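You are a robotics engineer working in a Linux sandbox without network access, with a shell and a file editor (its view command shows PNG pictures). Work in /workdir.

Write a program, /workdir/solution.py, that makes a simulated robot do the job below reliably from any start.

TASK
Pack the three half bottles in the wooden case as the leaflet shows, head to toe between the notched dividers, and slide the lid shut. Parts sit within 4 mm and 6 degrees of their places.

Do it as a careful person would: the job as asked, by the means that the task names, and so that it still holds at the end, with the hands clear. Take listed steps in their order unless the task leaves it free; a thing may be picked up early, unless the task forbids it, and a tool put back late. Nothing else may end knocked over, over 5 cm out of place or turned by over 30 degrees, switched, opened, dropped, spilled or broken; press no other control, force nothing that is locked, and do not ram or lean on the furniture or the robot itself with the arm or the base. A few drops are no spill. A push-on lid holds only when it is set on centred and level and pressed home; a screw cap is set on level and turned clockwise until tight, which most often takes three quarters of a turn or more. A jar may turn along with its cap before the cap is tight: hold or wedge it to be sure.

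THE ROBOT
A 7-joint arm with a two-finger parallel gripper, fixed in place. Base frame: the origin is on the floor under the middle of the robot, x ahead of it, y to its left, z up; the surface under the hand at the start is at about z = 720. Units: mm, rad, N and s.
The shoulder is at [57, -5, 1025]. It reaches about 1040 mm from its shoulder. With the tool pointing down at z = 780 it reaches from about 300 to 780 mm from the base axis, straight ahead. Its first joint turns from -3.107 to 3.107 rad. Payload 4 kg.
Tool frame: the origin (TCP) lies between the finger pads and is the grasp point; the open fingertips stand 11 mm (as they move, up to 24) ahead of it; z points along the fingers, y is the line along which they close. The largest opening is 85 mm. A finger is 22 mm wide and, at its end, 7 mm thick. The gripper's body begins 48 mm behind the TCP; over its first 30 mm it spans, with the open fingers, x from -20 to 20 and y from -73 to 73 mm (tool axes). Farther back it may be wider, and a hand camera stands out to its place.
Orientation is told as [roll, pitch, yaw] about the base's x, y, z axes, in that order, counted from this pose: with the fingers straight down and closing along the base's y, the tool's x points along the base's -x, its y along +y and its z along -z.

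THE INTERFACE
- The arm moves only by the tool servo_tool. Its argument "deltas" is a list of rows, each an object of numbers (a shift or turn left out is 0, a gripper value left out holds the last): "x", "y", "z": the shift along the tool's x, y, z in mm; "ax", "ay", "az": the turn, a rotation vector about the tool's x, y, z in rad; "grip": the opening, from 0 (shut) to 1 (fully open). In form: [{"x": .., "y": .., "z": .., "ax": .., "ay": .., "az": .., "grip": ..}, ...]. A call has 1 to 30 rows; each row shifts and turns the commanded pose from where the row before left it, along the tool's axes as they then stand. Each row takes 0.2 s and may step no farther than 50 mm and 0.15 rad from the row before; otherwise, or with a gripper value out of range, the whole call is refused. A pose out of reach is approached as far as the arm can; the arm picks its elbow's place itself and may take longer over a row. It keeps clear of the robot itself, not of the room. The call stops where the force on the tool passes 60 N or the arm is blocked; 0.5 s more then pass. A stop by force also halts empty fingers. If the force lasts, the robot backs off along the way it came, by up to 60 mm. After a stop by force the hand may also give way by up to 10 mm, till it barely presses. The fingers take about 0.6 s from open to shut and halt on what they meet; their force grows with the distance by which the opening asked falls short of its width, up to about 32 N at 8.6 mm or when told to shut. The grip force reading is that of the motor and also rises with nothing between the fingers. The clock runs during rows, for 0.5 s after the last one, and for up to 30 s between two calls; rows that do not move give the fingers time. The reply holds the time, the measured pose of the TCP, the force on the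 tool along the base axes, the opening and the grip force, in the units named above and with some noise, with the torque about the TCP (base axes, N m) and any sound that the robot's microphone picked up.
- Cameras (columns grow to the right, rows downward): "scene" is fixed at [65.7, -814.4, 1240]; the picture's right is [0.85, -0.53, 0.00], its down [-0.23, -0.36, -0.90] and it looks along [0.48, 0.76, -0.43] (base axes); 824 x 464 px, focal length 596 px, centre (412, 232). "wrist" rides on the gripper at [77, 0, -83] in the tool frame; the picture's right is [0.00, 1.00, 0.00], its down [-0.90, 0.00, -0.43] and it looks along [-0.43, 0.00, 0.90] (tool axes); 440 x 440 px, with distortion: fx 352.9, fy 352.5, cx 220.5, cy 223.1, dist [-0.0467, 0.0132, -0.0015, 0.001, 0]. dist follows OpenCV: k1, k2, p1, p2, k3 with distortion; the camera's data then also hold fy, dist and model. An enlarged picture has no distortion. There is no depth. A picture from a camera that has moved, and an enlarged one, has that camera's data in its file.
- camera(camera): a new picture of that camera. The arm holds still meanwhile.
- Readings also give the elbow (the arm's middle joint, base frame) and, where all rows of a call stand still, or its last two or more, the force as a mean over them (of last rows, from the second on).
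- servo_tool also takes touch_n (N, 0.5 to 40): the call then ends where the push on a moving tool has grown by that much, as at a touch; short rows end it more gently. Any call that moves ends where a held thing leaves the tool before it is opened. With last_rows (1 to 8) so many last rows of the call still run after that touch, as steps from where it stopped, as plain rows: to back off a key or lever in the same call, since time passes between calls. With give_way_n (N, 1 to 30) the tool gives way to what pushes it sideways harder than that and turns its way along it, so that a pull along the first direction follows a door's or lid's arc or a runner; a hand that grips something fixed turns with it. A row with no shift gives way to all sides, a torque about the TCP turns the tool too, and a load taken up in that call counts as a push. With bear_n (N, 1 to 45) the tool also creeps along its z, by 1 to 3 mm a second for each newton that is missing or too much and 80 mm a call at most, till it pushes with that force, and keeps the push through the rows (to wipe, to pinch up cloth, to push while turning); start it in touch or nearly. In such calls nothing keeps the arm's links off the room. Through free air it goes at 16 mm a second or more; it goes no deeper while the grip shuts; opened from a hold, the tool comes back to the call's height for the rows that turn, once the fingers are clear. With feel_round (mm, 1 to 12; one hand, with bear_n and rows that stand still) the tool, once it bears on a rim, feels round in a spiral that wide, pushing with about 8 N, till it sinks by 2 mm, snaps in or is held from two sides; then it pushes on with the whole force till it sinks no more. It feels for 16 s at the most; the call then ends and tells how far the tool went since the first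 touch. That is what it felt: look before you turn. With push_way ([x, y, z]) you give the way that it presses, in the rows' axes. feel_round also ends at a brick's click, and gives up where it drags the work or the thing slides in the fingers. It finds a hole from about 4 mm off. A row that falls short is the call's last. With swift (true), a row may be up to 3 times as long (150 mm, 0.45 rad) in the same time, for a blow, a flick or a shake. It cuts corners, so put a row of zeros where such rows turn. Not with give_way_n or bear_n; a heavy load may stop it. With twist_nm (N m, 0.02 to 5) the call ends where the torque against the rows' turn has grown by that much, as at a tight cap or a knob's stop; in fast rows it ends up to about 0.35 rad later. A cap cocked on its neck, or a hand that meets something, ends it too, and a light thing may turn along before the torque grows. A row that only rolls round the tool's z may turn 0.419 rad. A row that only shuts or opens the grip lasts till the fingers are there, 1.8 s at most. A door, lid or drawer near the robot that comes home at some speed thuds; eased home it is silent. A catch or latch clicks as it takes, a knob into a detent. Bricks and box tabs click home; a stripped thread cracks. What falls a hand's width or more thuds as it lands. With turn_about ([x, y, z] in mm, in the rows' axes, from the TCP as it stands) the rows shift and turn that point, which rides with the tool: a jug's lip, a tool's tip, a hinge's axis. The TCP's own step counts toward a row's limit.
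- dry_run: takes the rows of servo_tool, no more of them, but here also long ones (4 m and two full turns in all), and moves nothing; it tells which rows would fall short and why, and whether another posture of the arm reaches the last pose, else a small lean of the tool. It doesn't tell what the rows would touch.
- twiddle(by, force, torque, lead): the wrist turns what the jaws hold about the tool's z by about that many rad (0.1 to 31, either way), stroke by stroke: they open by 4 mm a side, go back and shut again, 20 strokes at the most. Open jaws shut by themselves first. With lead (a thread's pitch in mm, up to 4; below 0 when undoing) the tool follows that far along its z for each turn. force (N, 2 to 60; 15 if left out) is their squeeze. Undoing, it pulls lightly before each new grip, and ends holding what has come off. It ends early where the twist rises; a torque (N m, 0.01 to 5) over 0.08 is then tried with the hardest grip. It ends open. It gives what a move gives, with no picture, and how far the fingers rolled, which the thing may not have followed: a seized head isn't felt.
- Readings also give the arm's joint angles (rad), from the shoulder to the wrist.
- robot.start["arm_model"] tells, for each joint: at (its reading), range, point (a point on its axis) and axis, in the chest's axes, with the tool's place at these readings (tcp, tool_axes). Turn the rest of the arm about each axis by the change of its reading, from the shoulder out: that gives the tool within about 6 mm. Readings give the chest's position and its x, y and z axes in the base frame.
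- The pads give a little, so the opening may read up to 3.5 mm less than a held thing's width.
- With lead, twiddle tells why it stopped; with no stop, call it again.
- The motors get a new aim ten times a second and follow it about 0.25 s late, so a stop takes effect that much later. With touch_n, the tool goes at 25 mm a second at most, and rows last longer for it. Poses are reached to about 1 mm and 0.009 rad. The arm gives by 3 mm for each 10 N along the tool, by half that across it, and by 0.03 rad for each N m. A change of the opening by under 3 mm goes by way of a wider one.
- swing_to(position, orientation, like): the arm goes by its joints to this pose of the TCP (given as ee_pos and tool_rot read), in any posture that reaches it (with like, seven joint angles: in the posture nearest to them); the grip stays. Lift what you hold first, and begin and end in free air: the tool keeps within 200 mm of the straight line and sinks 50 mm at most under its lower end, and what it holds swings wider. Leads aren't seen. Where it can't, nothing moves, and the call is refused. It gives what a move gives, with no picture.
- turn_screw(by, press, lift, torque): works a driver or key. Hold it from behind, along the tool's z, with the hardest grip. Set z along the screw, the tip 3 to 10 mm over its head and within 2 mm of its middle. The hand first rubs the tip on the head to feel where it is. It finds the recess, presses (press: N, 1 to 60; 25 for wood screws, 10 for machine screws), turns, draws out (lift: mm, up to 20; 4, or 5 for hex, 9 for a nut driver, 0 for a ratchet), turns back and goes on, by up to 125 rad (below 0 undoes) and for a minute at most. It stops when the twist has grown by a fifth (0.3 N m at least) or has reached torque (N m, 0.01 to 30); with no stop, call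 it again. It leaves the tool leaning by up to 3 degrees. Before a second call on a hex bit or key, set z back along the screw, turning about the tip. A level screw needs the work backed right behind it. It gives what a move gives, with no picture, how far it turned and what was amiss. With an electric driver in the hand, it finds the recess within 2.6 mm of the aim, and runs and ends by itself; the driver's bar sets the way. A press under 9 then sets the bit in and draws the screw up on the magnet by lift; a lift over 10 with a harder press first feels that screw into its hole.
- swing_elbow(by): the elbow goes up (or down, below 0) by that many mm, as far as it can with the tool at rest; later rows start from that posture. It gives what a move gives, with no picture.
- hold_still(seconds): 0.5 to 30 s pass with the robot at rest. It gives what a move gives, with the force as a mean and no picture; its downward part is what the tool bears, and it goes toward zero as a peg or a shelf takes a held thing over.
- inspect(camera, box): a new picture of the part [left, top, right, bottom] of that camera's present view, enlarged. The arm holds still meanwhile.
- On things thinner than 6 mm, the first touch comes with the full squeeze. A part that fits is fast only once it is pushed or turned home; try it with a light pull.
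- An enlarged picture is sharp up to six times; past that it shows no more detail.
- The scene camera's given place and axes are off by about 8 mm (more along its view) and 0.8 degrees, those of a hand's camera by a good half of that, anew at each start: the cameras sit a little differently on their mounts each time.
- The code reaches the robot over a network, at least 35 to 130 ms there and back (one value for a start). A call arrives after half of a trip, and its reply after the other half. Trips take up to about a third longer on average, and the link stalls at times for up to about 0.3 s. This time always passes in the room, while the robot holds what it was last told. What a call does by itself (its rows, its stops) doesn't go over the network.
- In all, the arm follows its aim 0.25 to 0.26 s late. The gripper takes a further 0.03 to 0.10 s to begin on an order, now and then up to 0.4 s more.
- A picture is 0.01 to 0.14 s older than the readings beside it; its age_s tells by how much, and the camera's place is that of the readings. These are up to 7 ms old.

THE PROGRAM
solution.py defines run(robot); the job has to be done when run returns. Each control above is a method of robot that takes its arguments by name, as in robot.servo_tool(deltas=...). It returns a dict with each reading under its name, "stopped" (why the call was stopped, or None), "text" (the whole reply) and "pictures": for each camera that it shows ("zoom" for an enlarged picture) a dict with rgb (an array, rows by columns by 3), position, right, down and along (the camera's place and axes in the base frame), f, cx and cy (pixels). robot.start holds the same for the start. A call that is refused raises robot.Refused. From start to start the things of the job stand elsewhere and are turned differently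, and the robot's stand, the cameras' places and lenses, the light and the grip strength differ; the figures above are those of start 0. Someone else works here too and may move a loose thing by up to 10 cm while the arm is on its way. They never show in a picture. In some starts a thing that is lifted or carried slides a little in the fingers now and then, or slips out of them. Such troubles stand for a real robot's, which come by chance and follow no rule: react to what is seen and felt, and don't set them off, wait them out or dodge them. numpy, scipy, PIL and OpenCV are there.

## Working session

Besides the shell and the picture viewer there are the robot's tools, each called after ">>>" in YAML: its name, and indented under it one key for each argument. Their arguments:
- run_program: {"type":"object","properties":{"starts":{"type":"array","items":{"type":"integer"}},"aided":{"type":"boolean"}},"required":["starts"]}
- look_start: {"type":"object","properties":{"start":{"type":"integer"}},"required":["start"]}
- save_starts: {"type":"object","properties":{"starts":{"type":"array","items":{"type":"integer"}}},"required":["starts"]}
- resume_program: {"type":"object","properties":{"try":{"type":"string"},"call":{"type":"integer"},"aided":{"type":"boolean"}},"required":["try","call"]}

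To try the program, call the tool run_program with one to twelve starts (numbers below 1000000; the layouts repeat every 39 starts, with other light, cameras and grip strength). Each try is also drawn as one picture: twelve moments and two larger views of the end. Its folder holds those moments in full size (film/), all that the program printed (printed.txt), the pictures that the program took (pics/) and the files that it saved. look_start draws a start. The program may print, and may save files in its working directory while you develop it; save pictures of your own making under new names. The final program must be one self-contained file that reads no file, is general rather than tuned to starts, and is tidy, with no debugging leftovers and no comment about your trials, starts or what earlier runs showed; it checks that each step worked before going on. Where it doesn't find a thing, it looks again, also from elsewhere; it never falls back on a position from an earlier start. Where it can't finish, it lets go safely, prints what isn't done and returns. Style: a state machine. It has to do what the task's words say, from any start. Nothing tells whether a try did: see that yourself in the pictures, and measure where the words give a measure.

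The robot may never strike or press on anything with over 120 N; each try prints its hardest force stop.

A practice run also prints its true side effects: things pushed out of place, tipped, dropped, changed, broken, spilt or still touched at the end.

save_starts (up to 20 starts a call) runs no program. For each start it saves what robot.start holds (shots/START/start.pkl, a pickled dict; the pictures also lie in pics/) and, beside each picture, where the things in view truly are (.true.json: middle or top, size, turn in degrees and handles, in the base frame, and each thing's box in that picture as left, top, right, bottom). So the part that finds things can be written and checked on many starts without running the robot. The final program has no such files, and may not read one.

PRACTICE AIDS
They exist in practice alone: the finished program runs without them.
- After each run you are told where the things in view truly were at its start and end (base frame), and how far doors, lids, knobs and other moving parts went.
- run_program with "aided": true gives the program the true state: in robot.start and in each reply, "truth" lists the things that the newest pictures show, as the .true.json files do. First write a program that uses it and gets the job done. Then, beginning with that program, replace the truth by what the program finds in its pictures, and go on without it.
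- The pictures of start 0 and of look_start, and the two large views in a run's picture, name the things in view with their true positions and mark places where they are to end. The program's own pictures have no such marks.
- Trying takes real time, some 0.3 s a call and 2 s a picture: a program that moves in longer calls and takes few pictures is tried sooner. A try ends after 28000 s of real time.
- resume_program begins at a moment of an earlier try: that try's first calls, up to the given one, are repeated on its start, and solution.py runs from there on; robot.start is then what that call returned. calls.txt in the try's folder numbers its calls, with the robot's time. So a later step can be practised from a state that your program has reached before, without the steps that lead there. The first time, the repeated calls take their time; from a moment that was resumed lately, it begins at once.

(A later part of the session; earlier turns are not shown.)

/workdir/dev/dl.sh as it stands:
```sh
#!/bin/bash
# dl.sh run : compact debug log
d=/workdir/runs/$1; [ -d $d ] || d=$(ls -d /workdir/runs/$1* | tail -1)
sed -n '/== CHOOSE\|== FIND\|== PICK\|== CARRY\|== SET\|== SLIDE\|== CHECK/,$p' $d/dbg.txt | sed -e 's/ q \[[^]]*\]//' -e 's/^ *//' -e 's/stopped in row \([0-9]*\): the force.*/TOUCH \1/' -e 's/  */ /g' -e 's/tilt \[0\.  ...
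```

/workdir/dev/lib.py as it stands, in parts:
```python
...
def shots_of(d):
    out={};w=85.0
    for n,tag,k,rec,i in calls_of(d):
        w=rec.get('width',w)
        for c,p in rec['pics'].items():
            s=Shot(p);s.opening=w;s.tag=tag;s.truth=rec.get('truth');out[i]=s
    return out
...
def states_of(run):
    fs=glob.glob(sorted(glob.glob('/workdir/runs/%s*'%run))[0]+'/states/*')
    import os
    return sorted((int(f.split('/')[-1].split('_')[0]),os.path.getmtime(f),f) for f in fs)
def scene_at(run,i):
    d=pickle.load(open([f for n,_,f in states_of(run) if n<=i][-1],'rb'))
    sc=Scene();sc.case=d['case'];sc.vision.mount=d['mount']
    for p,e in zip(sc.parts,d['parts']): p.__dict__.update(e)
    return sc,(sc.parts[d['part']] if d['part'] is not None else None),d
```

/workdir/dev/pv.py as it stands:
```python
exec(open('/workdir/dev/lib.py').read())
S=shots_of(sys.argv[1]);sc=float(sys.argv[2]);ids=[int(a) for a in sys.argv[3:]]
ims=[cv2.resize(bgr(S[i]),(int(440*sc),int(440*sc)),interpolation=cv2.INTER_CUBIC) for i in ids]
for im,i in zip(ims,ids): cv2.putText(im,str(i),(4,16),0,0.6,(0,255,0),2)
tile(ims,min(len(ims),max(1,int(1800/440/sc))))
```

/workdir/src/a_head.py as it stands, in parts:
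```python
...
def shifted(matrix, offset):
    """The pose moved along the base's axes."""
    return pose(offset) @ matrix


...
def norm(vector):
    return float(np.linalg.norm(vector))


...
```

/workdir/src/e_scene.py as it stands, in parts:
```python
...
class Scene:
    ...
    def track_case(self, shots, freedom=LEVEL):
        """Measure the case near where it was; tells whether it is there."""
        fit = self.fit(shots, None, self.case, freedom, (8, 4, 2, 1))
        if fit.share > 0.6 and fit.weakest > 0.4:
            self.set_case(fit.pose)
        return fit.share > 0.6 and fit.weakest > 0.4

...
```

```bash
cd /workdir; grep "^==" runs/018_start80/dbg.txt | awk '{printf "%s %s %s | ", $2, substr($3,1,3) substr($4,1,1), $(NF-6)}' | fold -w 220; echo; tail -1 runs/018_start80/dbg.txt | cut -c1-50;  grep "^==" runs/018_start80/dbg.txt | tail -1; dev/dl.sh 018_start78 | sed -n '/== FIND upper dark/,/== FIND upper pale/p' | cut -c1-150 | head -110
```

```text
SURVEY cal0 0 | CHOOSE cal1 18 | FIND lowd 18 | PLAN lowd 20 | PICK lowd 20 | CARRY lowd 28 | SLOT_DIVIDER lowd 31 | CHECK lowd 51 | PLAN lowd 55 | CHOOSE lowd 55 | FIND lowp 55 | PLAN lowp 57 | PICK lowp 57 | CARRY lowp
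 66 | SLOT_DIVIDER lowp 69 | CHECK lowp 86 | PLAN lowp 90 | CHOOSE lowp 90 | FIND rosb 90 | PLAN rosb 92 | PICK rosb 92 | CARRY rosb 101 | SEAT_BOTTLE rosb 104 | CHECK rosb 113 | PLAN rosb 117 | CHOOSE rosb 117 | FIND re
db 117 | PLAN redb 119 | FIND whib 119 | PLAN whib 121 | PICK whib 121 | CARRY whib 129 | SET_ASIDE whib 133 | CHOOSE whib 142 | FIND redb 142 | PLAN redb 144 | PICK redb 144 | CARRY redb 153 | ROLL_BOTTLE redb 153 | FIN
D redb 159 | PLAN redb 161 | PICK redb 161 | CARRY redb 170 | ROLL_BOTTLE redb 170 | FIND redb 176 | PLAN redb 178 | PICK redb 178 | CARRY redb 186 | ROLL_BOTTLE redb 186 | FIND redb 192 | PLAN redb 194 | PICK redb 194 |
 CARRY redb 202 | SEAT_BOTTLE redb 205 | CHECK redb 213 | PLAN redb 217 | CHOOSE redb 217 | FIND whib 217 | PLAN whib 219 | PICK whib 219 | CARRY whib 227 | SEAT_BOTTLE whib 231 | CHECK whib 238 | PLAN whib 242 | CHOOSE 
whib 242 | FIND uppd 242 | PLAN uppd 244 | PICK uppd 244 | CARRY uppd 251 | SLOT_DIVIDER uppd 254 | RECOVER uppd 270 | PUT_BACK uppd 271 | CHECK uppd 286 | FIND uppd 290 | SEARCH uppd 290 | PLAN uppd 298 | PICK uppd 298 
| CARRY uppd 306 | SLOT_DIVIDER uppd 309 | CHECK uppd 326 | PLAN uppd 330 | PRESS_HOME uppd 330 | CHOOSE uppd 338 | FIND uppp 338 | SEARCH uppp 340 | PLAN uppp 348 | PICK uppp 348 | CARRY uppp 357 | SLOT_DIVIDER uppp 360
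 | RECOVER uppp 370 | PUT_BACK uppp 371 | CHECK uppp 386 | FIND uppp 390 | SEARCH uppp 390 | PLAN uppp 398 | PICK uppp 398 | CARRY uppp 406 | SLOT_DIVIDER uppp 409 | RECOVER uppp 417 | PUT_BACK uppp 418 | CHECK uppp 435 
| FIND uppp 439 | SEARCH uppp 439 | PLAN uppp 447 | PICK uppp 447 | CARRY uppp 455 | SLOT_DIVIDER uppp 458 | CHECK uppp 474 | PLAN uppp 478 | PRESS_HOME uppp 478 | CHOOSE uppp 486 | FIND lidc 486 | PLAN lidc 488 | PICK l
idc 488 | CARRY lidc 496 | SLIDE_LID lidc 498 | CHECK lidc 523 | PLAN lidc 527 | CHOOSE lidc 527 | FINISH cal5 527 | 
      send 528 t 1106.8 [ 628.    -1.8 1030.2] [0.
== FINISH  call 527 t 1105.5 real 1458 cpu 190
== FIND upper dark divider call 202 t 453.0 real 505 cpu 51
send 203 t 457.5 [467.2 298.7 948. ] [0.003, -0.001, 3.14] F [-0.3, -0.2, 0.8] T [-0.01, -0.02, -0.04] w 85.3 0.0 
fit upper dark divider [450.9 300.5 745. ] yaw 89.94 share 0.94/134 wk 0.47 d [ 0.9 -0.3 -0. ] [0. 0. 0.]
fit upper dark divider [450.9 300.5 745. ] yaw 89.94 share 0.94/134 wk 0.47 d [ 0. -0. 0.] [ 0. 0. -0.]
== PLAN upper dark divider call 204 t 457.5 real 509 cpu 51
== PICK upper dark divider call 204 t 457.5 real 509 cpu 51
way SLOT_DIVIDER cost 0.53 [36. -0. 29.5] z [ 0. 0.25 -0.97] [-0.01 -0.25 -0.97] to [645.8 1.8 783.1] yaw -92.30 tilt [ 0. -0.]
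send 205 t 462.4 [449.8 328.3 881.9] [0.0, 0.249, -1.571] F [-0.6, 1.2, -0.2] T [-0.01, 0.02, -0.01] w 85.3 0.1 
send 206 t 463.8 [449.8 328.2 882. ] [0.0, 0.249, -1.571] F [-0.2, 0.2, -0.1] T [-0.02, 0.02, 0.0] w 23.9 0.1 
fit upper dark divider [450.7 300.8 745. ] yaw 89.95 share 1.00/127 wk 0.94 d [0.3 0.2 0. ] [0. 0. 0.]
send 208 t 466.5 [452.2 329. 797.4] [0.0, 0.249, -1.571] F [-0.1, -0.7, -0.8] T [0.01, -0.03, 0.02] w 23.9 0.0 
settle 0 [-1.3 2.2 -1.6] [ 1. -0. -1.]
send 209 t 467.3 [451.1 331.2 795. ] [0.0, 0.249, -1.571] F [0.3, -0.1, -0.2] T [0.0, 0.04, 0.02] w 23.9 0.0 
settle 1 [-0.2 0. 0.8] [ 1. -0. -1.]
send 210 t 470.2 [451.3 336.5 774.3] [0.0, 0.249, -1.571] F [0.1, 0.4, -0.1] T [-0.03, -0.01, -0.02] w 23.9 0.0 
settle 0 [-0.4 0.2 0.2] [ 1. -0. -1.]
send 211 t 471.6 [451.2 336.5 774.6] [0.0, 0.249, -1.571] F [0.3, 0.7, 1.0] T [0.01, 0.02, 0.0] w 7.8 38.0 
== CARRY upper dark divider call 212 t 471.6 real 520 cpu 51
send 213 t 473.8 [452.5 336.9 799.9] [0.0, 0.249, -1.571] F [-0.1, -0.6, -0.3] T [0.0, -0.02, -0.02] w 7.8 38.1 
send 214 t 476.3 [449. 335.9 890.4] [0.0, 0.249, -1.571] F [-0.4, 0.1, 0.0] T [-0.03, -0.02, 0.03] w 7.8 38.2 
send 215 t 483.2 [645.3 -35.3 887.3] [-0.002, 0.25, 1.536] F [0.0, 0.3, 0.2] T [0.0, -0.02, -0.01] w 7.8 37.7 
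send 216 t 484.2 [645.5 -34.6 887.7] [-0.002, 0.25, 1.536] F [0.6, 0.3, 0.1] T [0.0, -0.01, 0.0] w 7.8 37.9 
== SLOT_DIVIDER upper dark divider call 216 t 484.2 real 533 cpu 51
fit upper dark divider [646.9 1.3 858.1] yaw -92.00 tilt [0. 0.1] share 0.98/41 wk 0.97 d [-0. 0.2 -0. ] [-0. 0. 0.]
fit case [566. 5. 720.1] yaw 177.70 share 0.99/93 wk 0.97 d [-0.1 0. 0. ] [0. 0. 0.]
settle 0 [-15.2 1.1 0. ] [ 1. 2. -6.]
send 218 t 485.5 [630.5 -32.7 888.5] [-0.004, 0.25, 1.536] F [-1.2, -0.5, 0.6] T [0.03, -0.03, -0.01] w 7.8 37.5 
settle 1 [-0.2 -0.8 -0.8] [ 1. 4. -6.]
send 219 t 490.0 [630.6 -34. 866.2] [-0.002, 0.25, 1.536] F [-0.7, 0.1, -0.1] T [-0.02, 0.01, 0.0] w 7.8 38.1 TOUCH 20
levelled [0.5 0.1 0.4] [ 0.1 -0.1 0.3]
send 220 t 491.4 [644.9 -35.6 872. ] [-0.003, 0.249, 1.527] F [0.6, 0.6, -1.2] T [0.0, -0.02, -0.02] w 7.8 37.5 
fit upper dark divider [646.3 0.1 842.3] yaw -92.49 tilt [0. 0.2] share 1.00/41 wk 0.99 d [ 0.2 -0. -0. ] [-0. 0. 0.]
fit case [565.8 5. 720.1] yaw 177.70 share 0.99/87 wk 0.97 d [ 0.2 -0. 0. ] [0. 0. 0.]
settle 0 [-1. 1.8 -2.8] [0. 3. 3.]
send 222 t 492.5 [643.4 -33.3 869.8] [-0.003, 0.249, 1.527] F [-0.2, -0.1, -0.8] T [-0.04, 0.01, -0.01] w 7.8 37.9 
settle 1 [ 0.5 -0.5 -0.6] [0. 3. 3.]
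send 223 t 495.6 [643.7 -34.7 858.5] [-0.004, 0.236, 1.527] F [0.2, -1.9, 1.1] T [0.09, 0.03, -0.04] w 7.8 37.9 
send 224 t 497.0 [643.7 -34.5 858.7] [-0.004, 0.236, 1.527] F [0.5, -1.0, 0.1] T [0.05, 0.03, -0.01] w 7.8 37.7 
send 225 t 498.3 [644.2 -35.1 852.9] [-0.002, 0.234, 1.529] F [-0.5, -2.3, 1.5] T [0.07, 0.02, 0.05] w 7.8 38.0 
send 226 t 500.7 [644. -35.5 837.6] [-0.004, 0.236, 1.527] F [-1.2, -3.6, 5.0] T [0.13, 0.04, 0.01] w 7.8 37.9 
send 227 t 502.0 [644.2 -35.5 837.4] [-0.004, 0.237, 1.529] F [0.6, -0.7, 0.7] T [0.03, 0.01, -0.01] w 7.8 37.9 TOUCH 4
send 228 t 503.2 [644.2 -35.5 837.4] [-0.004, 0.237, 1.529] F [0.7, -0.2, 0.8] T [-0.02, 0.0, 0.05] w 7.8 38.3 TOUCH 3
send 229 t 504.4 [644.2 -35.5 837.4] [-0.004, 0.237, 1.529] F [0.5, -0.3, 0.0] T [-0.02, -0.02, 0.03] w 7.8 37.6 TOUCH 3
!! it stuck in the slots
== RECOVER upper dark divider call 229 t 504.4 real 563 cpu 51
== PUT_BACK upper dark divider call 230 t 504.4 real 565 cpu 51
send 231 t 508.0 [643.9 -35.9 890.4] [-0.004, 0.237, 1.527] F [-0.2, 0.4, -0.1] T [-0.01, -0.01, 0.04] w 7.8 38.3 
send 232 t 512.4 [ 509.8 60.3 1032.1] [0.002, 0.349, 3.14] F [0.6, -0.1, -0.1] T [0.04, -0.03, 0.0] w 7.8 37.6 
send 234 t 514.9 [ 511.4 -50.5 1029. ] [0.002, 0.349, 3.14] F [-0.1, -0.9, 0.7] T [0.01, -0.04, -0.03] w 7.8 37.3 
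fit case [565.7 5.2 720.1] yaw 177.69 share 0.99/569 wk 0.99 d [ 0.1 -0.2 0. ] [ 0. 0. -0.]
send 236 t 519.6 [696.9 35.2 896.8] [0.0, 0.253, -1.609] F [1.0, 1.1, -0.6] T [0.0, -0.03, -0.01] w 7.8 37.9 
settle 0 [0.2 0.2 0.1] [-4. 0. -2.]
send 237 t 521.2 [697. 35.2 877.8] [-0.001, 0.255, -1.609] F [-1.6, -0.8, -0.4] T [0.05, 0.0, -0.01] w 7.8 38.1 
settle 0 [0.1 0.2 0.6] [-6. -1. -2.]
send 238 t 522.1 [697.3 35.5 878.7] [0.004, 0.244, -1.608] F [0.2, -0.2, 0.7] T [0.11, 0.03, -0.02] w 7.8 38.2 
settle 1 [-0.3 0.2 -0.7] [ 5. 4. -2.]
send 239 t 526.5 [697.4 34. 866. ] [0.005, 0.248, -1.609] F [-0.2, 0.1, 1.1] T [-0.17, -0.02, 0.05] w 7.8 38.6 TOUCH 19
at [-1.5 -0.5 -0.2] [-0.3 0.1 0. ]
send 240 t 527.7 [697.3 34. 865.9] [0.003, 0.248, -1.609] F [-0.6, 0.2, 0.0] T [-0.04, -0.04, 0.04] w 13.0 0.0 
send 241 t 529.4 [697.8 27.4 890.2] [0.005, 0.248, -1.609] F [1.1, -0.4, 0.2] T [0.0, 0.04, -0.02] w 13.0 0.1 
send 242 t 531.4 [695.3 11. 957. ] [0.005, 0.248, -1.609] F [0.2, -0.6, 0.6] T [0.03, -0.02, -0.01] w 13.0 0.1 
send 243 t 533.1 [695.2 11.1 956.7] [0.003, 0.248, -1.609] F [1.1, 0.0, 0.1] T [0.0, -0.02, -0.02] w 85.0 0.1 
== CHECK upper dark divider call 243 t 533.1 real 604 cpu 51
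send 244 t 537.1 [ 510.5 59.8 1031.2] [-0.001, 0.351, -3.141] F [0.5, 0.5, 0.2] T [-0.01, -0.04, -0.02] w 85.0 0.1 
send 246 t 539.5 [ 509.6 -48.7 1030.2] [-0.001, 0.351, -3.141] F [-0.3, 0.3, -0.5] T [0.0, 0.02, 0.02] w 85.0 0.1 
fit case [565.8 5.2 720.1] yaw 177.72 share 0.96/604 wk 0.90 d [-0.1 0. 0. ] [0. 0. 0.]
fit upper dark divider [645.9 8.6 774.6] yaw -93.32 tilt [4.6 0. ] share 0.24/238 wk 0.24 d [-6.6 -0.1 -8.5] [-0. -4.6 -1. ]
== FIND upper dark divider call 247 t 539.5 real 610 cpu 52
== SEARCH upper dark divider call 247 t 539.5 real 610 cpu 52
send 248 t 544.3 [ 655.6 -44.2 1059.8] [-0.146, 0.005, 1.565] F [-0.4, -1.0, 0.7] T [-0.02, 0.0, -0.02] w 85.0 0.1 
send 250 t 549.3 [ 559.6 -2.9 1027.8] [0.002, 0.653, -3.135] F [0.7, 1.1, 0.3] T [-0.01, 0.01, -0.04] w 85.0 0.0 
send 252 t 551.9 [ 679.6 -0.9 1062.9] [0.0, 0.203, -3.138] F [-0.5, 0.1, -0.8] T [0.02, 0.02, 0.03] w 85.0 0.1 
send 254 t 556.3 [ 656. 39.9 1058.6] [0.147, 0.007, -1.58] F [-0.2, 0.9, 0.0] T [0.01, 0.01, 0.01] w 85.0 0.1 
fit upper dark divider [696.1 -2.8 837.1] yaw 87.79 tilt [ 0. -0.3] share 0.94/320 wk 0.73 d [-1.2 -0.3 0.8] [-0.1 -0.1 0. ]
== PLAN upper dark divider call 255 t 556.3 real 626 cpu 52
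== PICK upper dark divider call 255 t 556.3 real 626 cpu 52
way SLOT_DIVIDER cost 0.53 [36. -0. 29.5] z [ 0.01 0.25 -0.97] [-0.01 -0.25 -0.97] to [645.7 2. 783.1] yaw -92.28 tilt [ 0. -0.]
send 256 t 558.9 [695.2 22.8 974.7] [0.005, 0.248, -1.602] F [0.2, -0.3, -0.3] T [-0.02, 0.02, 0.0] w 85.0 0.0 
send 257 t 560.4 [695.2 22.8 974.8] [0.005, 0.248, -1.602] F [-0.3, -0.1, 1.5] T [0.0, 0.0, 0.0] w 23.6 0.0 
fit upper dark divider [695.7 -2. 837.1] yaw 87.73 tilt [ 0. -0.3] share 0.91/129 wk 0.91 d [0.8 0.5 0. ] [-0. 0. -0.1]
send 259 t 563.0 [698.5 27.1 888.2] [0.003, 0.248, -1.611] F [0.1, -0.8, -0.3] T [-0.01, 0.02, 0.02] w 23.6 0.0 
settle 0 [-1.7 1. -0.3] [ 3. -2. 2.]
send 260 t 563.9 [696.5 28.1 888.5] [0.003, 0.248, -1.611] F [-0.7, -0.5, -0.2] T [-0.01, 0.0, -0.01] w 23.6 0.1 
settle 1 [ 0.3 0. -0.6] [ 3. -2. 2.]
send 261 t 566.9 [696.8 34.4 866.3] [0.003, 0.248, -1.611] F [-0.6, 0.4, 0.6] T [-0.02, 0.0, -0.01] w 23.6 0.1 
settle 0 [ 0.3 -0.8 0.3] [ 3. -2. 2.]
send 262 t 568.2 [696.9 34.3 866.6] [0.003, 0.248, -1.611] F [0.4, -1.3, 0.3] T [0.01, 0.01, 0.02] w 8.0 37.7 
== CARRY upper dark divider call 263 t 568.2 real 637 cpu 52
send 264 t 570.4 [697.2 33.5 892.3] [0.003, 0.248, -1.611] F [-0.6, 0.0, -0.2] T [0.01, -0.01, 0.02] w 8.0 37.4 
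send 265 t 571.7 [695.6 34.7 894.9] [0.003, 0.248, -1.611] F [-0.5, 0.4, -0.9] T [0.01, -0.01, 0.04] w 8.0 38.0 
send 266 t 578.3 [645.6 -34.4 890.4] [-0.005, 0.244, 1.527] F [0.0, 0.1, 0.8] T [-0.03, 0.01, -0.02] w 8.0 38.0 
send 267 t 579.4 [645.7 -34.6 890.1] [-0.004, 0.244, 1.527] F [-0.3, -0.7, -0.3] T [-0.01, -0.04, 0.0] w 8.0 37.4 
== SLOT_DIVIDER upper dark divider call 267 t 579.4 real 650 cpu 52
fit upper dark divider [647.1 2.4 860.9] yaw -92.52 tilt [-0.1 0.2] share 0.98/41 wk 0.97 d [ 0. 0.2 -0. ] [0. 0. 0.]
fit case [565.7 5.1 720.1] yaw 177.72 share 0.99/95 wk 0.97 d [0.1 0.2 0. ] [0. 0. 0.]
settle 0 [-15.7 0.2 0. ] [-3. 4. 3.]
send 269 t 580.7 [629.7 -34.4 890.7] [-0.005, 0.244, 1.527] F [-1.3, 0.2, 0.0] T [-0.03, 0.02, -0.01] w 8.0 38.0 
settle 1 [ 0.3 0. -0.6] [-3. 5. 3.]
send 270 t 585.3 [629.9 -33.6 866.6] [-0.004, 0.246, 1.527] F [-0.8, 0.2, 0.4] T [-0.04, 0.01, -0.01] w 8.0 38.1 TOUCH 20
levelled [-0.8 0.1 0.9] [ 0.2 0.1 -0.2]
send 271 t 586.7 [643.5 -35.2 871.3] [-0.004, 0.244, 1.527] F [0.9, -0.7, -0.3] T [-0.03, 0.0, -0.01] w 8.0 37.8 
fit upper dark divider [644.8 1. 840.9] yaw -92.52 tilt [-0.1 0.3] share 1.00/41 wk 0.99 d [ 0.8 -0.1 0. ] [ 0. 0. -0.]
fit case [565.7 5.3 720.1] yaw 177.72 share 0.99/88 wk 0.97 d [-0. -0.2 0. ] [0. 0. 0.]
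settle 0 [ 0.3 1.1 -1.8] [-3. 4. 3.]
send 273 t 587.9 [643.7 -34.5 869.1] [-0.004, 0.246, 1.527] F [0.2, 0.0, -0.1] T [0.01, 0.01, -0.01] w 8.0 37.8 
settle 1 [0.1 0.5 0.5] [-1. 4. 3.]
send 274 t 590.9 [643.5 -35.3 858.6] [-0.005, 0.244, 1.529] F [1.4, -0.2, 0.0] T [-0.02, -0.05, 0.13] w 8.0 38.4 
send 275 t 592.3 [643.3 -35.1 858.7] [-0.009, 0.246, 1.527] F [3.4, -0.5, -0.2] T [-0.03, -0.09, 0.09] w 8.0 37.6 
send 276 t 593.6 [643.8 -34.3 853.7] [-0.003, 0.245, 1.527] F [-1.0, -0.7, -0.6] T [-0.01, 0.01, 0.07] w 8.0 38.4 
send 277 t 596.2 [643.9 -34.5 835.1] [-0.003, 0.245, 1.527] F [0.1, 0.0, -0.6] T [0.03, 0.01, 0.0] w 8.0 37.8 
```

```bash
cd /workdir && cat > dev/tr.py <<'EOF'
exec(open('/workdir/dev/lib.py').read())
# tr.py run from to name
S=shots_of(sys.argv[1]);a,b=int(sys.argv[2]),int(sys.argv[3])
for i,s in S.items():
    if a<=i<=b: print(i,s.tag[:24],s.tool[:3,3].round(1),[(t['name'][:6],t['centre'],t['yaw'],t['tilt'],t['foot_top_z']) for t in s.truth or [] if any(k in t['name'] for k in sys.argv[4:]) and (norm(np.array(t['centre'])-s.tool[:3,3])<160 or 'case' in t['name'])])
EOF
python3 dev/tr.py 018_start78 215 232 wide case;  python3 dev/tr.py 018_start80 250 272 wide case; dev/dl.sh 018_start80 | sed -n '/== SLOT_DIVIDER upper/,/== RECOVER\|== CHECK/p' | grep -v "^settle" | cut -c1-140; python3 dev/pv.py 018_start78 1.3 217 221 230
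```

```text
217 SLOT_DIVIDER upper dark  [645.4 -34.5 887.4] [('wooden', [565.0, 5.0, 769.0], 178.0, 0, [720.0, 817.0]), ('wide n', [644.0, 1.0, 745.0], 88.0, 0, [726.0, 764.0]), ('wide n', [646.0, 2.0, 858.0], 88.0, 180, [839.0, 877.0])]
221 SLOT_DIVIDER upper dark  [644.6 -35.4 872. ] [('wooden', [565.0, 5.0, 769.0], 178.0, 0, [720.0, 817.0]), ('wide n', [644.0, 1.0, 745.0], 88.0, 0, [726.0, 764.0]), ('wide n', [646.0, 1.0, 842.0], 88.0, 180, [823.0, 862.0])]
230 RECOVER upper dark divid [643.8 -35.4 836.8] [('wooden', [565.0, 5.0, 769.0], 178.0, 0, [720.0, 817.0]), ('wide n', [645.0, 2.0, 745.0], 88.0, 0, [726.0, 764.0]), ('wide n', [645.0, 2.0, 815.0], 88.0, 171, [775.0, 854.0])]
251 PICK upper dark divider [549.3 387.6 774.4] [('wooden', [685.0, 53.0, 769.0], -95.0, 0, [720.0, 817.0]), ('wide n', [550.0, 350.0, 745.0], -90.0, 179, [726.0, 764.0])]
255 SLOT_DIVIDER upper dark  [727.6 129.8 887.1] [('wooden', [685.0, 53.0, 769.0], -95.0, 0, [720.0, 817.0]), ('wide n', [692.0, 133.0, 745.0], 175.0, 0, [726.0, 764.0]), ('wide n', [691.0, 133.0, 858.0], 175.0, 180, [839.0, 877.0])]
260 SLOT_DIVIDER upper dark  [728.5 131.2 871.9] [('wooden', [685.0, 53.0, 769.0], -95.0, 0, [720.0, 817.0]), ('wide n', [692.0, 133.0, 745.0], 175.0, 0, [726.0, 764.0]), ('wide n', [692.0, 134.0, 842.0], 175.0, 180, [823.0, 862.0])]
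271 RECOVER upper dark divid [729.9 129.9 836.3] [('wooden', [685.0, 53.0, 769.0], -95.0, 0, [720.0, 817.0]), ('wide n', [692.0, 133.0, 745.0], 174.0, 0, [726.0, 764.0]), ('wide n', [692.0, 133.0, 814.0], 174.0, 170, [774.0, 854.0])]
== SLOT_DIVIDER upper dark divider call 254 t 555.8 real 600 cpu 59
fit upper dark divider [690.6 133.1 857.7] yaw -5.40 tilt [-0. 0.2] share 1.00/41 wk 1.00 d [-0. -0.3 0. ] [0. 0. 0.]
fit case [683.9 53.6 720.4] yaw -95.45 share 0.99/99 wk 0.97 d [-0. -0.1 0. ] [ 0. 0. -0.]
send 256 t 557.1 [728.2 115.9 887.8] [-0.003, 0.249, 3.049] F [-0.4, -0.4, -0.5] T [0.03, -0.02, -0.01] w 8.0 35.4 
send 257 t 557.9 [726.8 116.5 888. ] [-0.003, 0.249, 3.049] F [0.2, -0.1, -0.9] T [0.02, 0.0, 0.04] w 8.0 35.6 
send 258 t 562.5 [728. 116.4 866.1] [-0.003, 0.251, 3.049] F [-0.6, 0.3, 0.6] T [0.01, -0.04, 0.02] w 8.0 35.7 TOUCH 19
levelled [ 0.9 0.4 -0.1] [ 0.2 -0.1 0.2]
send 259 t 563.9 [728.9 130.7 872. ] [-0.003, 0.249, 3.049] F [-0.4, -0.4, -0.6] T [0.01, -0.02, 0.01] w 8.0 35.3 
fit upper dark divider [692. 134.4 842.6] yaw -5.38 tilt [-0.1 0.2] share 0.98/41 wk 0.97 d [ 0.5 -0. 0. ] [0. 0. 0.]
fit case [683.9 53.7 720.4] yaw -95.45 share 0.99/92 wk 0.97 d [-0.1 0. 0. ] [ 0. 0. -0.]
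send 261 t 565.0 [727.4 130.9 869. ] [-0.003, 0.249, 3.049] F [0.1, 0.4, -0.9] T [-0.02, -0.04, 0.02] w 8.0 35.8 
send 262 t 565.8 [727.5 128.9 868.4] [-0.003, 0.249, 3.049] F [0.7, 0.6, -0.8] T [0.03, -0.01, 0.02] w 8.0 35.3 
send 263 t 566.6 [727.4 130.5 869.3] [-0.003, 0.249, 3.049] F [-0.1, 0.0, -0.4] T [-0.01, -0.03, -0.01] w 8.0 35.7 
send 264 t 569.6 [728.9 130. 860. ] [-0.002, 0.239, 3.047] F [2.0, -0.3, 0.6] T [0.03, 0.04, -0.01] w 8.0 35.5 TOUCH 12
send 265 t 571.0 [728.9 130. 860.5] [-0.002, 0.242, 3.047] F [0.1, 0.3, -1.3] T [-0.01, 0.0, 0.01] w 8.0 36.2 
send 266 t 572.5 [729.5 129.5 855.5] [-0.002, 0.236, 3.046] F [1.5, -0.2, -0.2] T [-0.02, 0.04, -0.01] w 8.0 35.4 TOUCH 4
send 267 t 573.5 [729.5 130. 854.7] [-0.002, 0.234, 3.046] F [2.3, -1.0, 1.1] T [0.0, 0.19, 0.02] w 8.0 35.2 
send 268 t 576.1 [729.9 130. 841.5] [-0.002, 0.236, 3.046] F [-0.7, -0.3, -0.6] T [0.0, 0.07, -0.02] w 8.0 35.2 TOUCH 10
send 269 t 577.5 [730.1 129.4 836.9] [-0.002, 0.236, 3.044] F [3.2, 0.1, 1.7] T [0.0, 0.16, -0.02] w 8.0 35.3 
send 270 t 578.7 [730.1 129.4 836.6] [-0.001, 0.239, 3.045] F [0.4, 0.0, 1.2] T [0.03, 0.01, -0.06] w 8.0 36.1 TOUCH 3
!! it stuck in the slots
== RECOVER upper dark divider call 270 t 578.7 real 637 cpu 59
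== SLOT_DIVIDER upper dark divider call 309 t 647.2 real 715 cpu 60
fit upper dark divider [690.7 133.8 860. ] yaw -5.59 tilt [ 0.2 -0.2] share 0.98/41 wk 0.97 d [ 0. -0.4 -0. ] [0. 0. 0.]
fit case [684. 53.6 720.4] yaw -95.47 share 0.99/102 wk 0.97 d [ 0. -0. 0.] [0. 0. 0.]
send 311 t 648.5 [726.8 116.4 889.5] [0.004, 0.255, 3.046] F [-0.4, 0.1, 0.2] T [0.04, -0.02, 0.01] w 8.0 35.4 
send 312 t 653.0 [726.2 116.4 867.2] [0.004, 0.253, 3.047] F [0.0, -0.5, -0.3] T [0.01, -0.05, 0.0] w 8.0 36.1 TOUCH 20
levelled [0.2 0. 1.1] [-0.2 -0.2 -0. ]
send 313 t 654.5 [727.6 129.5 872.4] [-0.004, 0.248, 3.044] F [0.0, -1.1, -0.1] T [0.0, -0.02, 0.0] w 8.0 36.4 
fit upper dark divider [691.7 133.4 842. ] yaw -5.66 tilt [-0.2 0.2] share 0.98/41 wk 0.97 d [0.4 0.1 0. ] [-0. -0. 0.]
fit case [684.1 53.8 720.4] yaw -95.47 share 0.99/94 wk 0.97 d [-0.2 0.1 0. ] [0. 0. 0.]
send 315 t 655.6 [727.3 131.4 870.6] [-0.004, 0.246, 3.044] F [-0.2, -0.2, -0.7] T [-0.01, -0.01, 0.0] w 8.0 35.7 
send 316 t 656.4 [726.9 129.7 870.4] [-0.004, 0.246, 3.044] F [0.5, 0.7, -0.4] T [0.0, -0.03, -0.01] w 8.0 36.1 
send 317 t 659.4 [727.7 129.8 858.8] [-0.004, 0.246, 3.044] F [1.6, 0.5, 0.2] T [-0.02, 0.01, 0.02] w 8.0 36.2 
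send 318 t 660.9 [727.6 129.8 858.9] [-0.004, 0.248, 3.044] F [0.1, -1.0, 0.0] T [-0.04, -0.02, -0.02] w 8.0 35.8 
send 319 t 662.1 [727.8 129.8 854.5] [-0.004, 0.246, 3.044] F [-1.2, 0.0, -0.8] T [0.02, 0.03, 0.01] w 8.0 36.0 
send 320 t 664.7 [728.1 130.1 836.7] [-0.004, 0.246, 3.046] F [-0.2, 0.0, 0.1] T [-0.04, 0.04, 0.02] w 8.0 35.7 
send 321 t 667.8 [728. 130.1 814.2] [-0.004, 0.25, 3.044] F [0.5, -1.3, -0.2] T [0.0, -0.09, 0.04] w 8.0 36.2 
send 323 t 669.3 [728. 130.1 814.2] [-0.004, 0.25, 3.044] F [-0.2, -0.4, 0.2] T [0.0, -0.03, -0.04] w 13.1 0.1 
send 324 t 671.0 [721.7 131.3 838.1] [-0.004, 0.25, 3.045] F [0.4, 0.6, -0.4] T [-0.05, 0.01, -0.03] w 13.1 0.0 
send 325 t 673.0 [705.6 131.9 905.6] [-0.004, 0.25, 3.044] F [0.0, 0.0, 0.4] T [-0.03, -0.01, -0.02] w 13.1 0.0 
send 326 t 674.6 [705.6 131.8 905.4] [-0.004, 0.25, 3.044] F [0.6, -0.8, 0.1] T [0.0, -0.04, 0.02] w 85.2 0.0 
== CHECK upper dark divider call 326 t 674.6 real 755 cpu 61
== SLOT_DIVIDER upper pale divider call 360 t 746.8 real 821 cpu 62
fit upper pale divider [675.7 -25.8 860.3] yaw -5.54 tilt [0.1 0.1] share 0.98/41 wk 0.97 d [-0. -0.2 0. ] [0. 0. 0.]
fit case [684.3 53.6 720.4] yaw -95.47 share 1.00/103 wk 0.99 d [-0. 0.5 0. ] [0. 0. 0.]
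send 362 t 748.1 [713.5 -14.9 890.7] [-0.002, 0.253, 3.047] F [0.5, -0.1, -1.0] T [-0.03, 0.0, -0.03] w 7.8 35.5 
send 363 t 753.0 [713.3 -15.1 866.1] [-0.003, 0.251, 3.046] F [0.3, 0.6, 0.0] T [-0.03, -0.04, -0.01] w 7.8 35.9 TOUCH 21
levelled [ 0.2 0.3 -0.3] [ 0.2 -0.1 0. ]
send 364 t 754.4 [712.4 -29.1 871.5] [-0.003, 0.253, 3.046] F [-0.3, 0.4, -0.4] T [0.02, 0.02, 0.01] w 7.8 35.6 
fit upper pale divider [677.3 -25.6 841.8] yaw -5.53 tilt [0.1 0.1] share 0.98/41 wk 0.97 d [ 0. -0. 0.] [0. 0. 0.]
fit case [684.1 53.5 720.4] yaw -95.47 share 1.00/95 wk 0.99 d [ 0.1 -0.2 0. ] [0. 0. 0.]
send 366 t 755.5 [710.9 -29. 870. ] [-0.003, 0.253, 3.046] F [-0.3, 0.8, -0.1] T [0.02, -0.04, 0.0] w 7.8 36.4 
send 367 t 756.3 [710.6 -29. 868.3] [-0.003, 0.253, 3.046] F [-0.5, 0.0, -0.1] T [0.03, -0.01, 0.01] w 7.8 35.6 
send 368 t 757.1 [710.8 -29.2 869.3] [-0.003, 0.253, 3.046] F [0.5, 0.3, -0.6] T [0.02, -0.03, -0.01] w 7.8 35.5 
send 369 t 759.5 [711.7 -29.5 863.4] [-0.004, 0.246, 3.046] F [0.6, -0.3, 0.9] T [-0.03, 0.02, -0.04] w 7.8 35.4 TOUCH 9
send 370 t 761.0 [711.8 -29.5 863.9] [-0.004, 0.248, 3.046] F [-0.2, -0.6, 0.8] T [-0.02, -0.01, -0.01] w 7.8 35.6 
!! it missed the slots
== RECOVER upper pale divider call 370 t 761.0 real 842 cpu 62
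== SLOT_DIVIDER upper pale divider call 409 t 858.8 real 1020 cpu 125
fit upper pale divider [675.4 -26.9 860.7] yaw 174.54 tilt [-0. -0.] share 0.85/41 wk 0.97 d [-0. 0.3 0. ] [0. 0. 0.]
fit case [684.1 53.7 720.4] yaw -95.47 share 0.98/103 wk 0.96 d [-0.3 0.2 -0. ] [ 0. 0. -0.]
send 411 t 860.0 [713.9 -15.7 890.3] [0.0, 0.246, 3.049] F [1.2, -0.2, 0.0] T [0.01, -0.02, 0.03] w 7.9 35.5 
send 412 t 864.5 [715.1 -15.6 867.6] [-0.002, 0.246, 3.047] F [-0.8, -0.3, 0.2] T [-0.04, -0.09, -0.02] w 7.9 36.0 TOUCH 20
levelled [-0.9 0.3 1.2] [-0.1 0.1 0.1]
send 413 t 866.0 [712.9 -28.9 873.6] [0.0, 0.246, 3.047] F [0.5, 0.3, 0.2] T [-0.03, 0.0, 0.01] w 7.9 35.4 
fit upper pale divider [677.9 -25.2 842.6] yaw 174.55 tilt [-0. -0.] share 0.98/41 wk 0.97 d [-1.5 -0.1 -0. ] [0. 0. 0.]
fit case [684.1 53.6 720.4] yaw -95.47 share 1.00/95 wk 0.99 d [ 0.1 0. -0. ] [ 0. 0. -0.]
send 415 t 867.0 [711.2 -28.8 870. ] [-0.002, 0.246, 3.047] F [-0.5, 0.2, -0.3] T [-0.02, -0.04, -0.02] w 7.9 36.4 
send 416 t 870.1 [712.8 -29.2 860.5] [-0.002, 0.229, 3.048] F [2.7, -0.2, 2.0] T [0.0, 0.24, -0.05] w 7.9 36.0 
send 417 t 871.5 [712.8 -29.2 860.3] [-0.002, 0.229, 3.048] F [2.8, -0.7, 1.2] T [0.04, 0.22, -0.01] w 7.9 35.8 
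!! it missed the slots
== RECOVER upper pale divider call 417 t 871.5 real 1049 cpu 125
== SLOT_DIVIDER upper pale divider call 458 t 971.7 real 1232 cpu 189
fit upper pale divider [675.9 -26.5 862.4] yaw 174.17 tilt [0.3 0.3] share 0.85/41 wk 0.97 d [ 0. 0.3 -0. ] [0. 0. 0.]
fit case [683.9 53.6 720.4] yaw -95.46 share 1.00/103 wk 0.99 d [-0.1 0.1 0. ] [0. 0. 0.]
send 460 t 973.0 [713.6 -15. 891.3] [0.005, 0.246, 3.042] F [0.3, -0.3, -0.3] T [0.01, 0.0, -0.03] w 8.2 36.0 
send 461 t 978.1 [712.6 -15.2 865.9] [0.005, 0.248, 3.042] F [-1.3, 0.6, 0.3] T [-0.01, -0.09, -0.03] w 8.2 35.6 TOUCH 22
levelled [1. 0. 0.6] [ 0.3 -0.1 -0.3]
send 462 t 979.6 [713.3 -29.1 872.3] [0.0, 0.251, 3.049] F [-0.4, 0.2, 0.1] T [-0.03, 0.03, -0.01] w 8.2 35.8 
fit upper pale divider [678.5 -25.5 843. ] yaw 174.65 tilt [-0.1 0. ] share 0.98/41 wk 0.97 d [-1.1 -0. -0. ] [-0. 0. 0.]
fit case [684.2 53.7 720.4] yaw -95.46 share 1.00/95 wk 0.99 d [-0.1 0.3 0. ] [0. 0. 0.]
send 464 t 980.6 [711.2 -28.9 869. ] [0.0, 0.251, 3.049] F [-0.1, 0.5, -1.1] T [0.03, -0.03, 0.0] w 8.2 35.5 
send 465 t 983.7 [711.4 -29.3 858.2] [0.0, 0.251, 3.051] F [-0.1, -0.2, -0.6] T [0.0, 0.0, -0.05] w 8.2 36.4 
send 466 t 985.1 [711.4 -29.3 858.4] [0.0, 0.252, 3.049] F [0.2, -0.4, -0.1] T [0.01, 0.0, -0.05] w 8.2 35.9 
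send 467 t 986.4 [712.3 -29.3 852.6] [0.0, 0.252, 3.049] F [0.6, 0.2, -0.4] T [-0.04, -0.02, 0.0] w 8.2 35.5 
send 468 t 988.8 [712.2 -29.2 834.7] [0.0, 0.252, 3.049] F [0.1, -0.4, -0.1] T [0.0, -0.01, -0.01] w 8.2 35.9 
send 469 t 991.8 [711.7 -29.2 812.5] [0.0, 0.25, 3.049] F [0.2, -1.2, 0.0] T [-0.05, -0.22, -0.07] w 8.2 35.5 
send 471 t 993.2 [711.6 -29.2 812.4] [0.0, 0.25, 3.049] F [0.4, -1.0, 0.2] T [0.0, 0.0, 0.0] w 13.3 0.1 
send 472 t 994.8 [705.3 -28.1 836.8] [0.0, 0.252, 3.049] F [-0.7, -0.4, -0.7] T [0.01, 0.02, 0.04] w 13.3 0.0 
send 473 t 996.9 [687.7 -26. 904.4] [0.0, 0.252, 3.049] F [0.2, 0.4, -0.5] T [-0.03, -0.03, -0.01] w 13.3 0.0 
send 474 t 998.5 [687.6 -26. 904.2] [0.0, 0.25, 3.049] F [0.0, 0.4, -0.2] T [-0.01, 0.01, 0.0] w 85.1 0.1 
== CHECK upper pale divider call 474 t 998.5 real 1283 cpu 189
```

View /tmp/a.png

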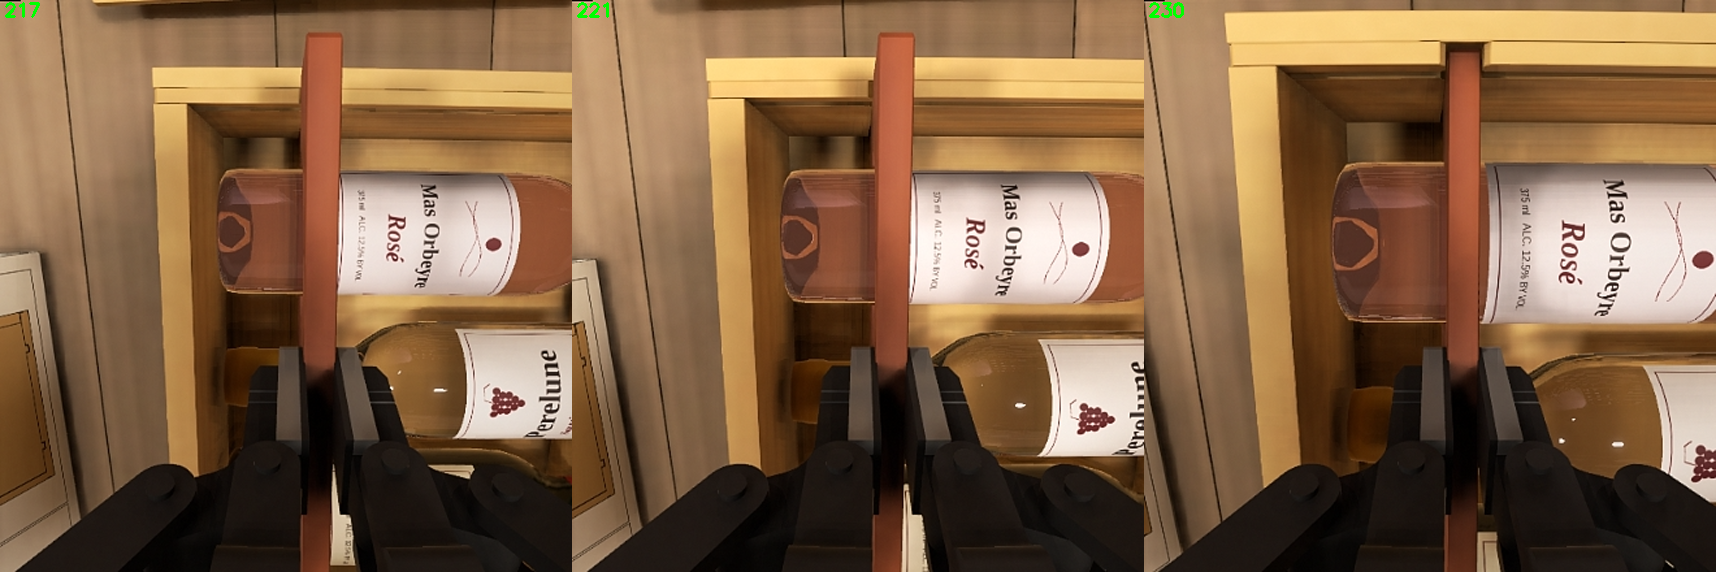

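```bash
cd /workdir && cat > dev/t8.py <<'EOF'
exec(open('/workdir/dev/lib.py').read())
# bias of the in-hand lengthwise estimate, toward the near end
import re
for run in sys.argv[1:]:
    S=shots_of(run);sts=states_of(run)
    for n,_,f in sts:
        if 'SLOT_DIVIDER' not in f: continue
        sc,part,d=scene_at(run,n);hold=d['hold']
        ids=[i for i in S if i>n][:2];s=S[ids[1]]
        if 'SLOT' not in s.tag: continue
        tr=[t for t in s.truth if 'divider' in t['name'] and t['centre'][2]>825];tc=[t for t in s.truth if 'case' in t['name']]
        if not tr or not tc: continue
        tr=tr[0];near=(s.tool@hold)[:3,0]*np.sign(hold[0,0])
        near=near if near@(s.tool[:3,3]-(s.tool@hold)[:3,3])>0 else -near
        p0=s.tool@hold;p1=shifted(p0,(tr['centre'][2]-p0[2,3])*Z*(abs(tr['centre'][2]-p0[2,3])>1.6))
        fit=sc.fit([s],part,p1,(0,1),(4,2,1,0.7));part.pose=fit.pose;sc.track_case([s],(0,1))
        true=(np.array(tr['centre'])-tc[0]['centre'])@near
        print(run,n,part.name[:10],'pick-based %.1f'%((p0-sc.case)[:3,3]@near-true-near[2]*49),'in-hand %.1f'%((fit.pose-sc.case)[:3,3]@near-true-near[2]*49),'dz %.1f'%(tr['centre'][2]-p0[2,3]))
EOF
python3 dev/t8.py 018_start78 018_start79 018_start80; grep -h -A3 "== SET_DIV\|== SLOT" runs/017_start39/dbg.txt | head -8 | cut -c1-160
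```

```text
018_start78 32 lower dark pick-based 0.5 in-hand 0.9 dz 0.6
018_start78 67 lower pale pick-based -0.1 in-hand -0.0 dz -0.0
018_start78 216 upper dark pick-based 0.7 in-hand 0.8 dz -0.7
018_start78 267 upper dark pick-based 0.5 in-hand 1.0 dz -0.8
018_start78 310 upper pale pick-based 0.5 in-hand 1.0 dz 0.3
018_start79 31 lower dark pick-based -0.3 in-hand 0.3 dz 0.1
018_start79 63 lower pale pick-based -0.0 in-hand 0.1 dz 0.1
018_start79 219 upper dark pick-based -0.0 in-hand 0.2 dz 0.4
018_start79 260 upper pale pick-based 0.0 in-hand 0.6 dz -0.0
018_start80 31 lower dark pick-based 0.2 in-hand 0.9 dz 0.5
018_start80 69 lower pale pick-based 0.4 in-hand -0.3 dz -0.3
018_start80 254 upper dark pick-based 0.6 in-hand 1.1 dz -0.5
018_start80 309 upper dark pick-based 0.3 in-hand 0.3 dz -1.2
018_start80 360 upper pale pick-based 1.2 in-hand 1.3 dz 0.4
018_start80 409 upper pale pick-based -0.8 in-hand 0.4 dz -0.8
018_start80 458 upper pale pick-based 0.2 in-hand 1.2 dz -0.5
== SET_DIVIDER lower dark divider call 30 t 95.5 real 236 cpu 34
      picture, call 31
    fit lower dark divider [644.3   2.1 870. ] yaw -92.23 tilt [ 0.2 -0.1] share 0.79/47 wk 0.45 d [-0.4  0.6 -0. ] [0. 0. 0.]
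    fit case [565.    5.2 720.6] yaw 177.64 tilt [0. 0.] share 0.99/110 wk 0.97 d [-0.6 -0.   0. ] [0. 0. 0.]
--
== SET_DIVIDER lower pale divider call 61 t 153.9 real 291 cpu 35
      picture, call 62
    fit lower pale divider [482.7   8.8 854.5] yaw -92.31 tilt [ 0.2 -0.1] share 0.60/48 wk 0.61 d [-0.4 -0.4  0. ] [0. 0. 0.]
```

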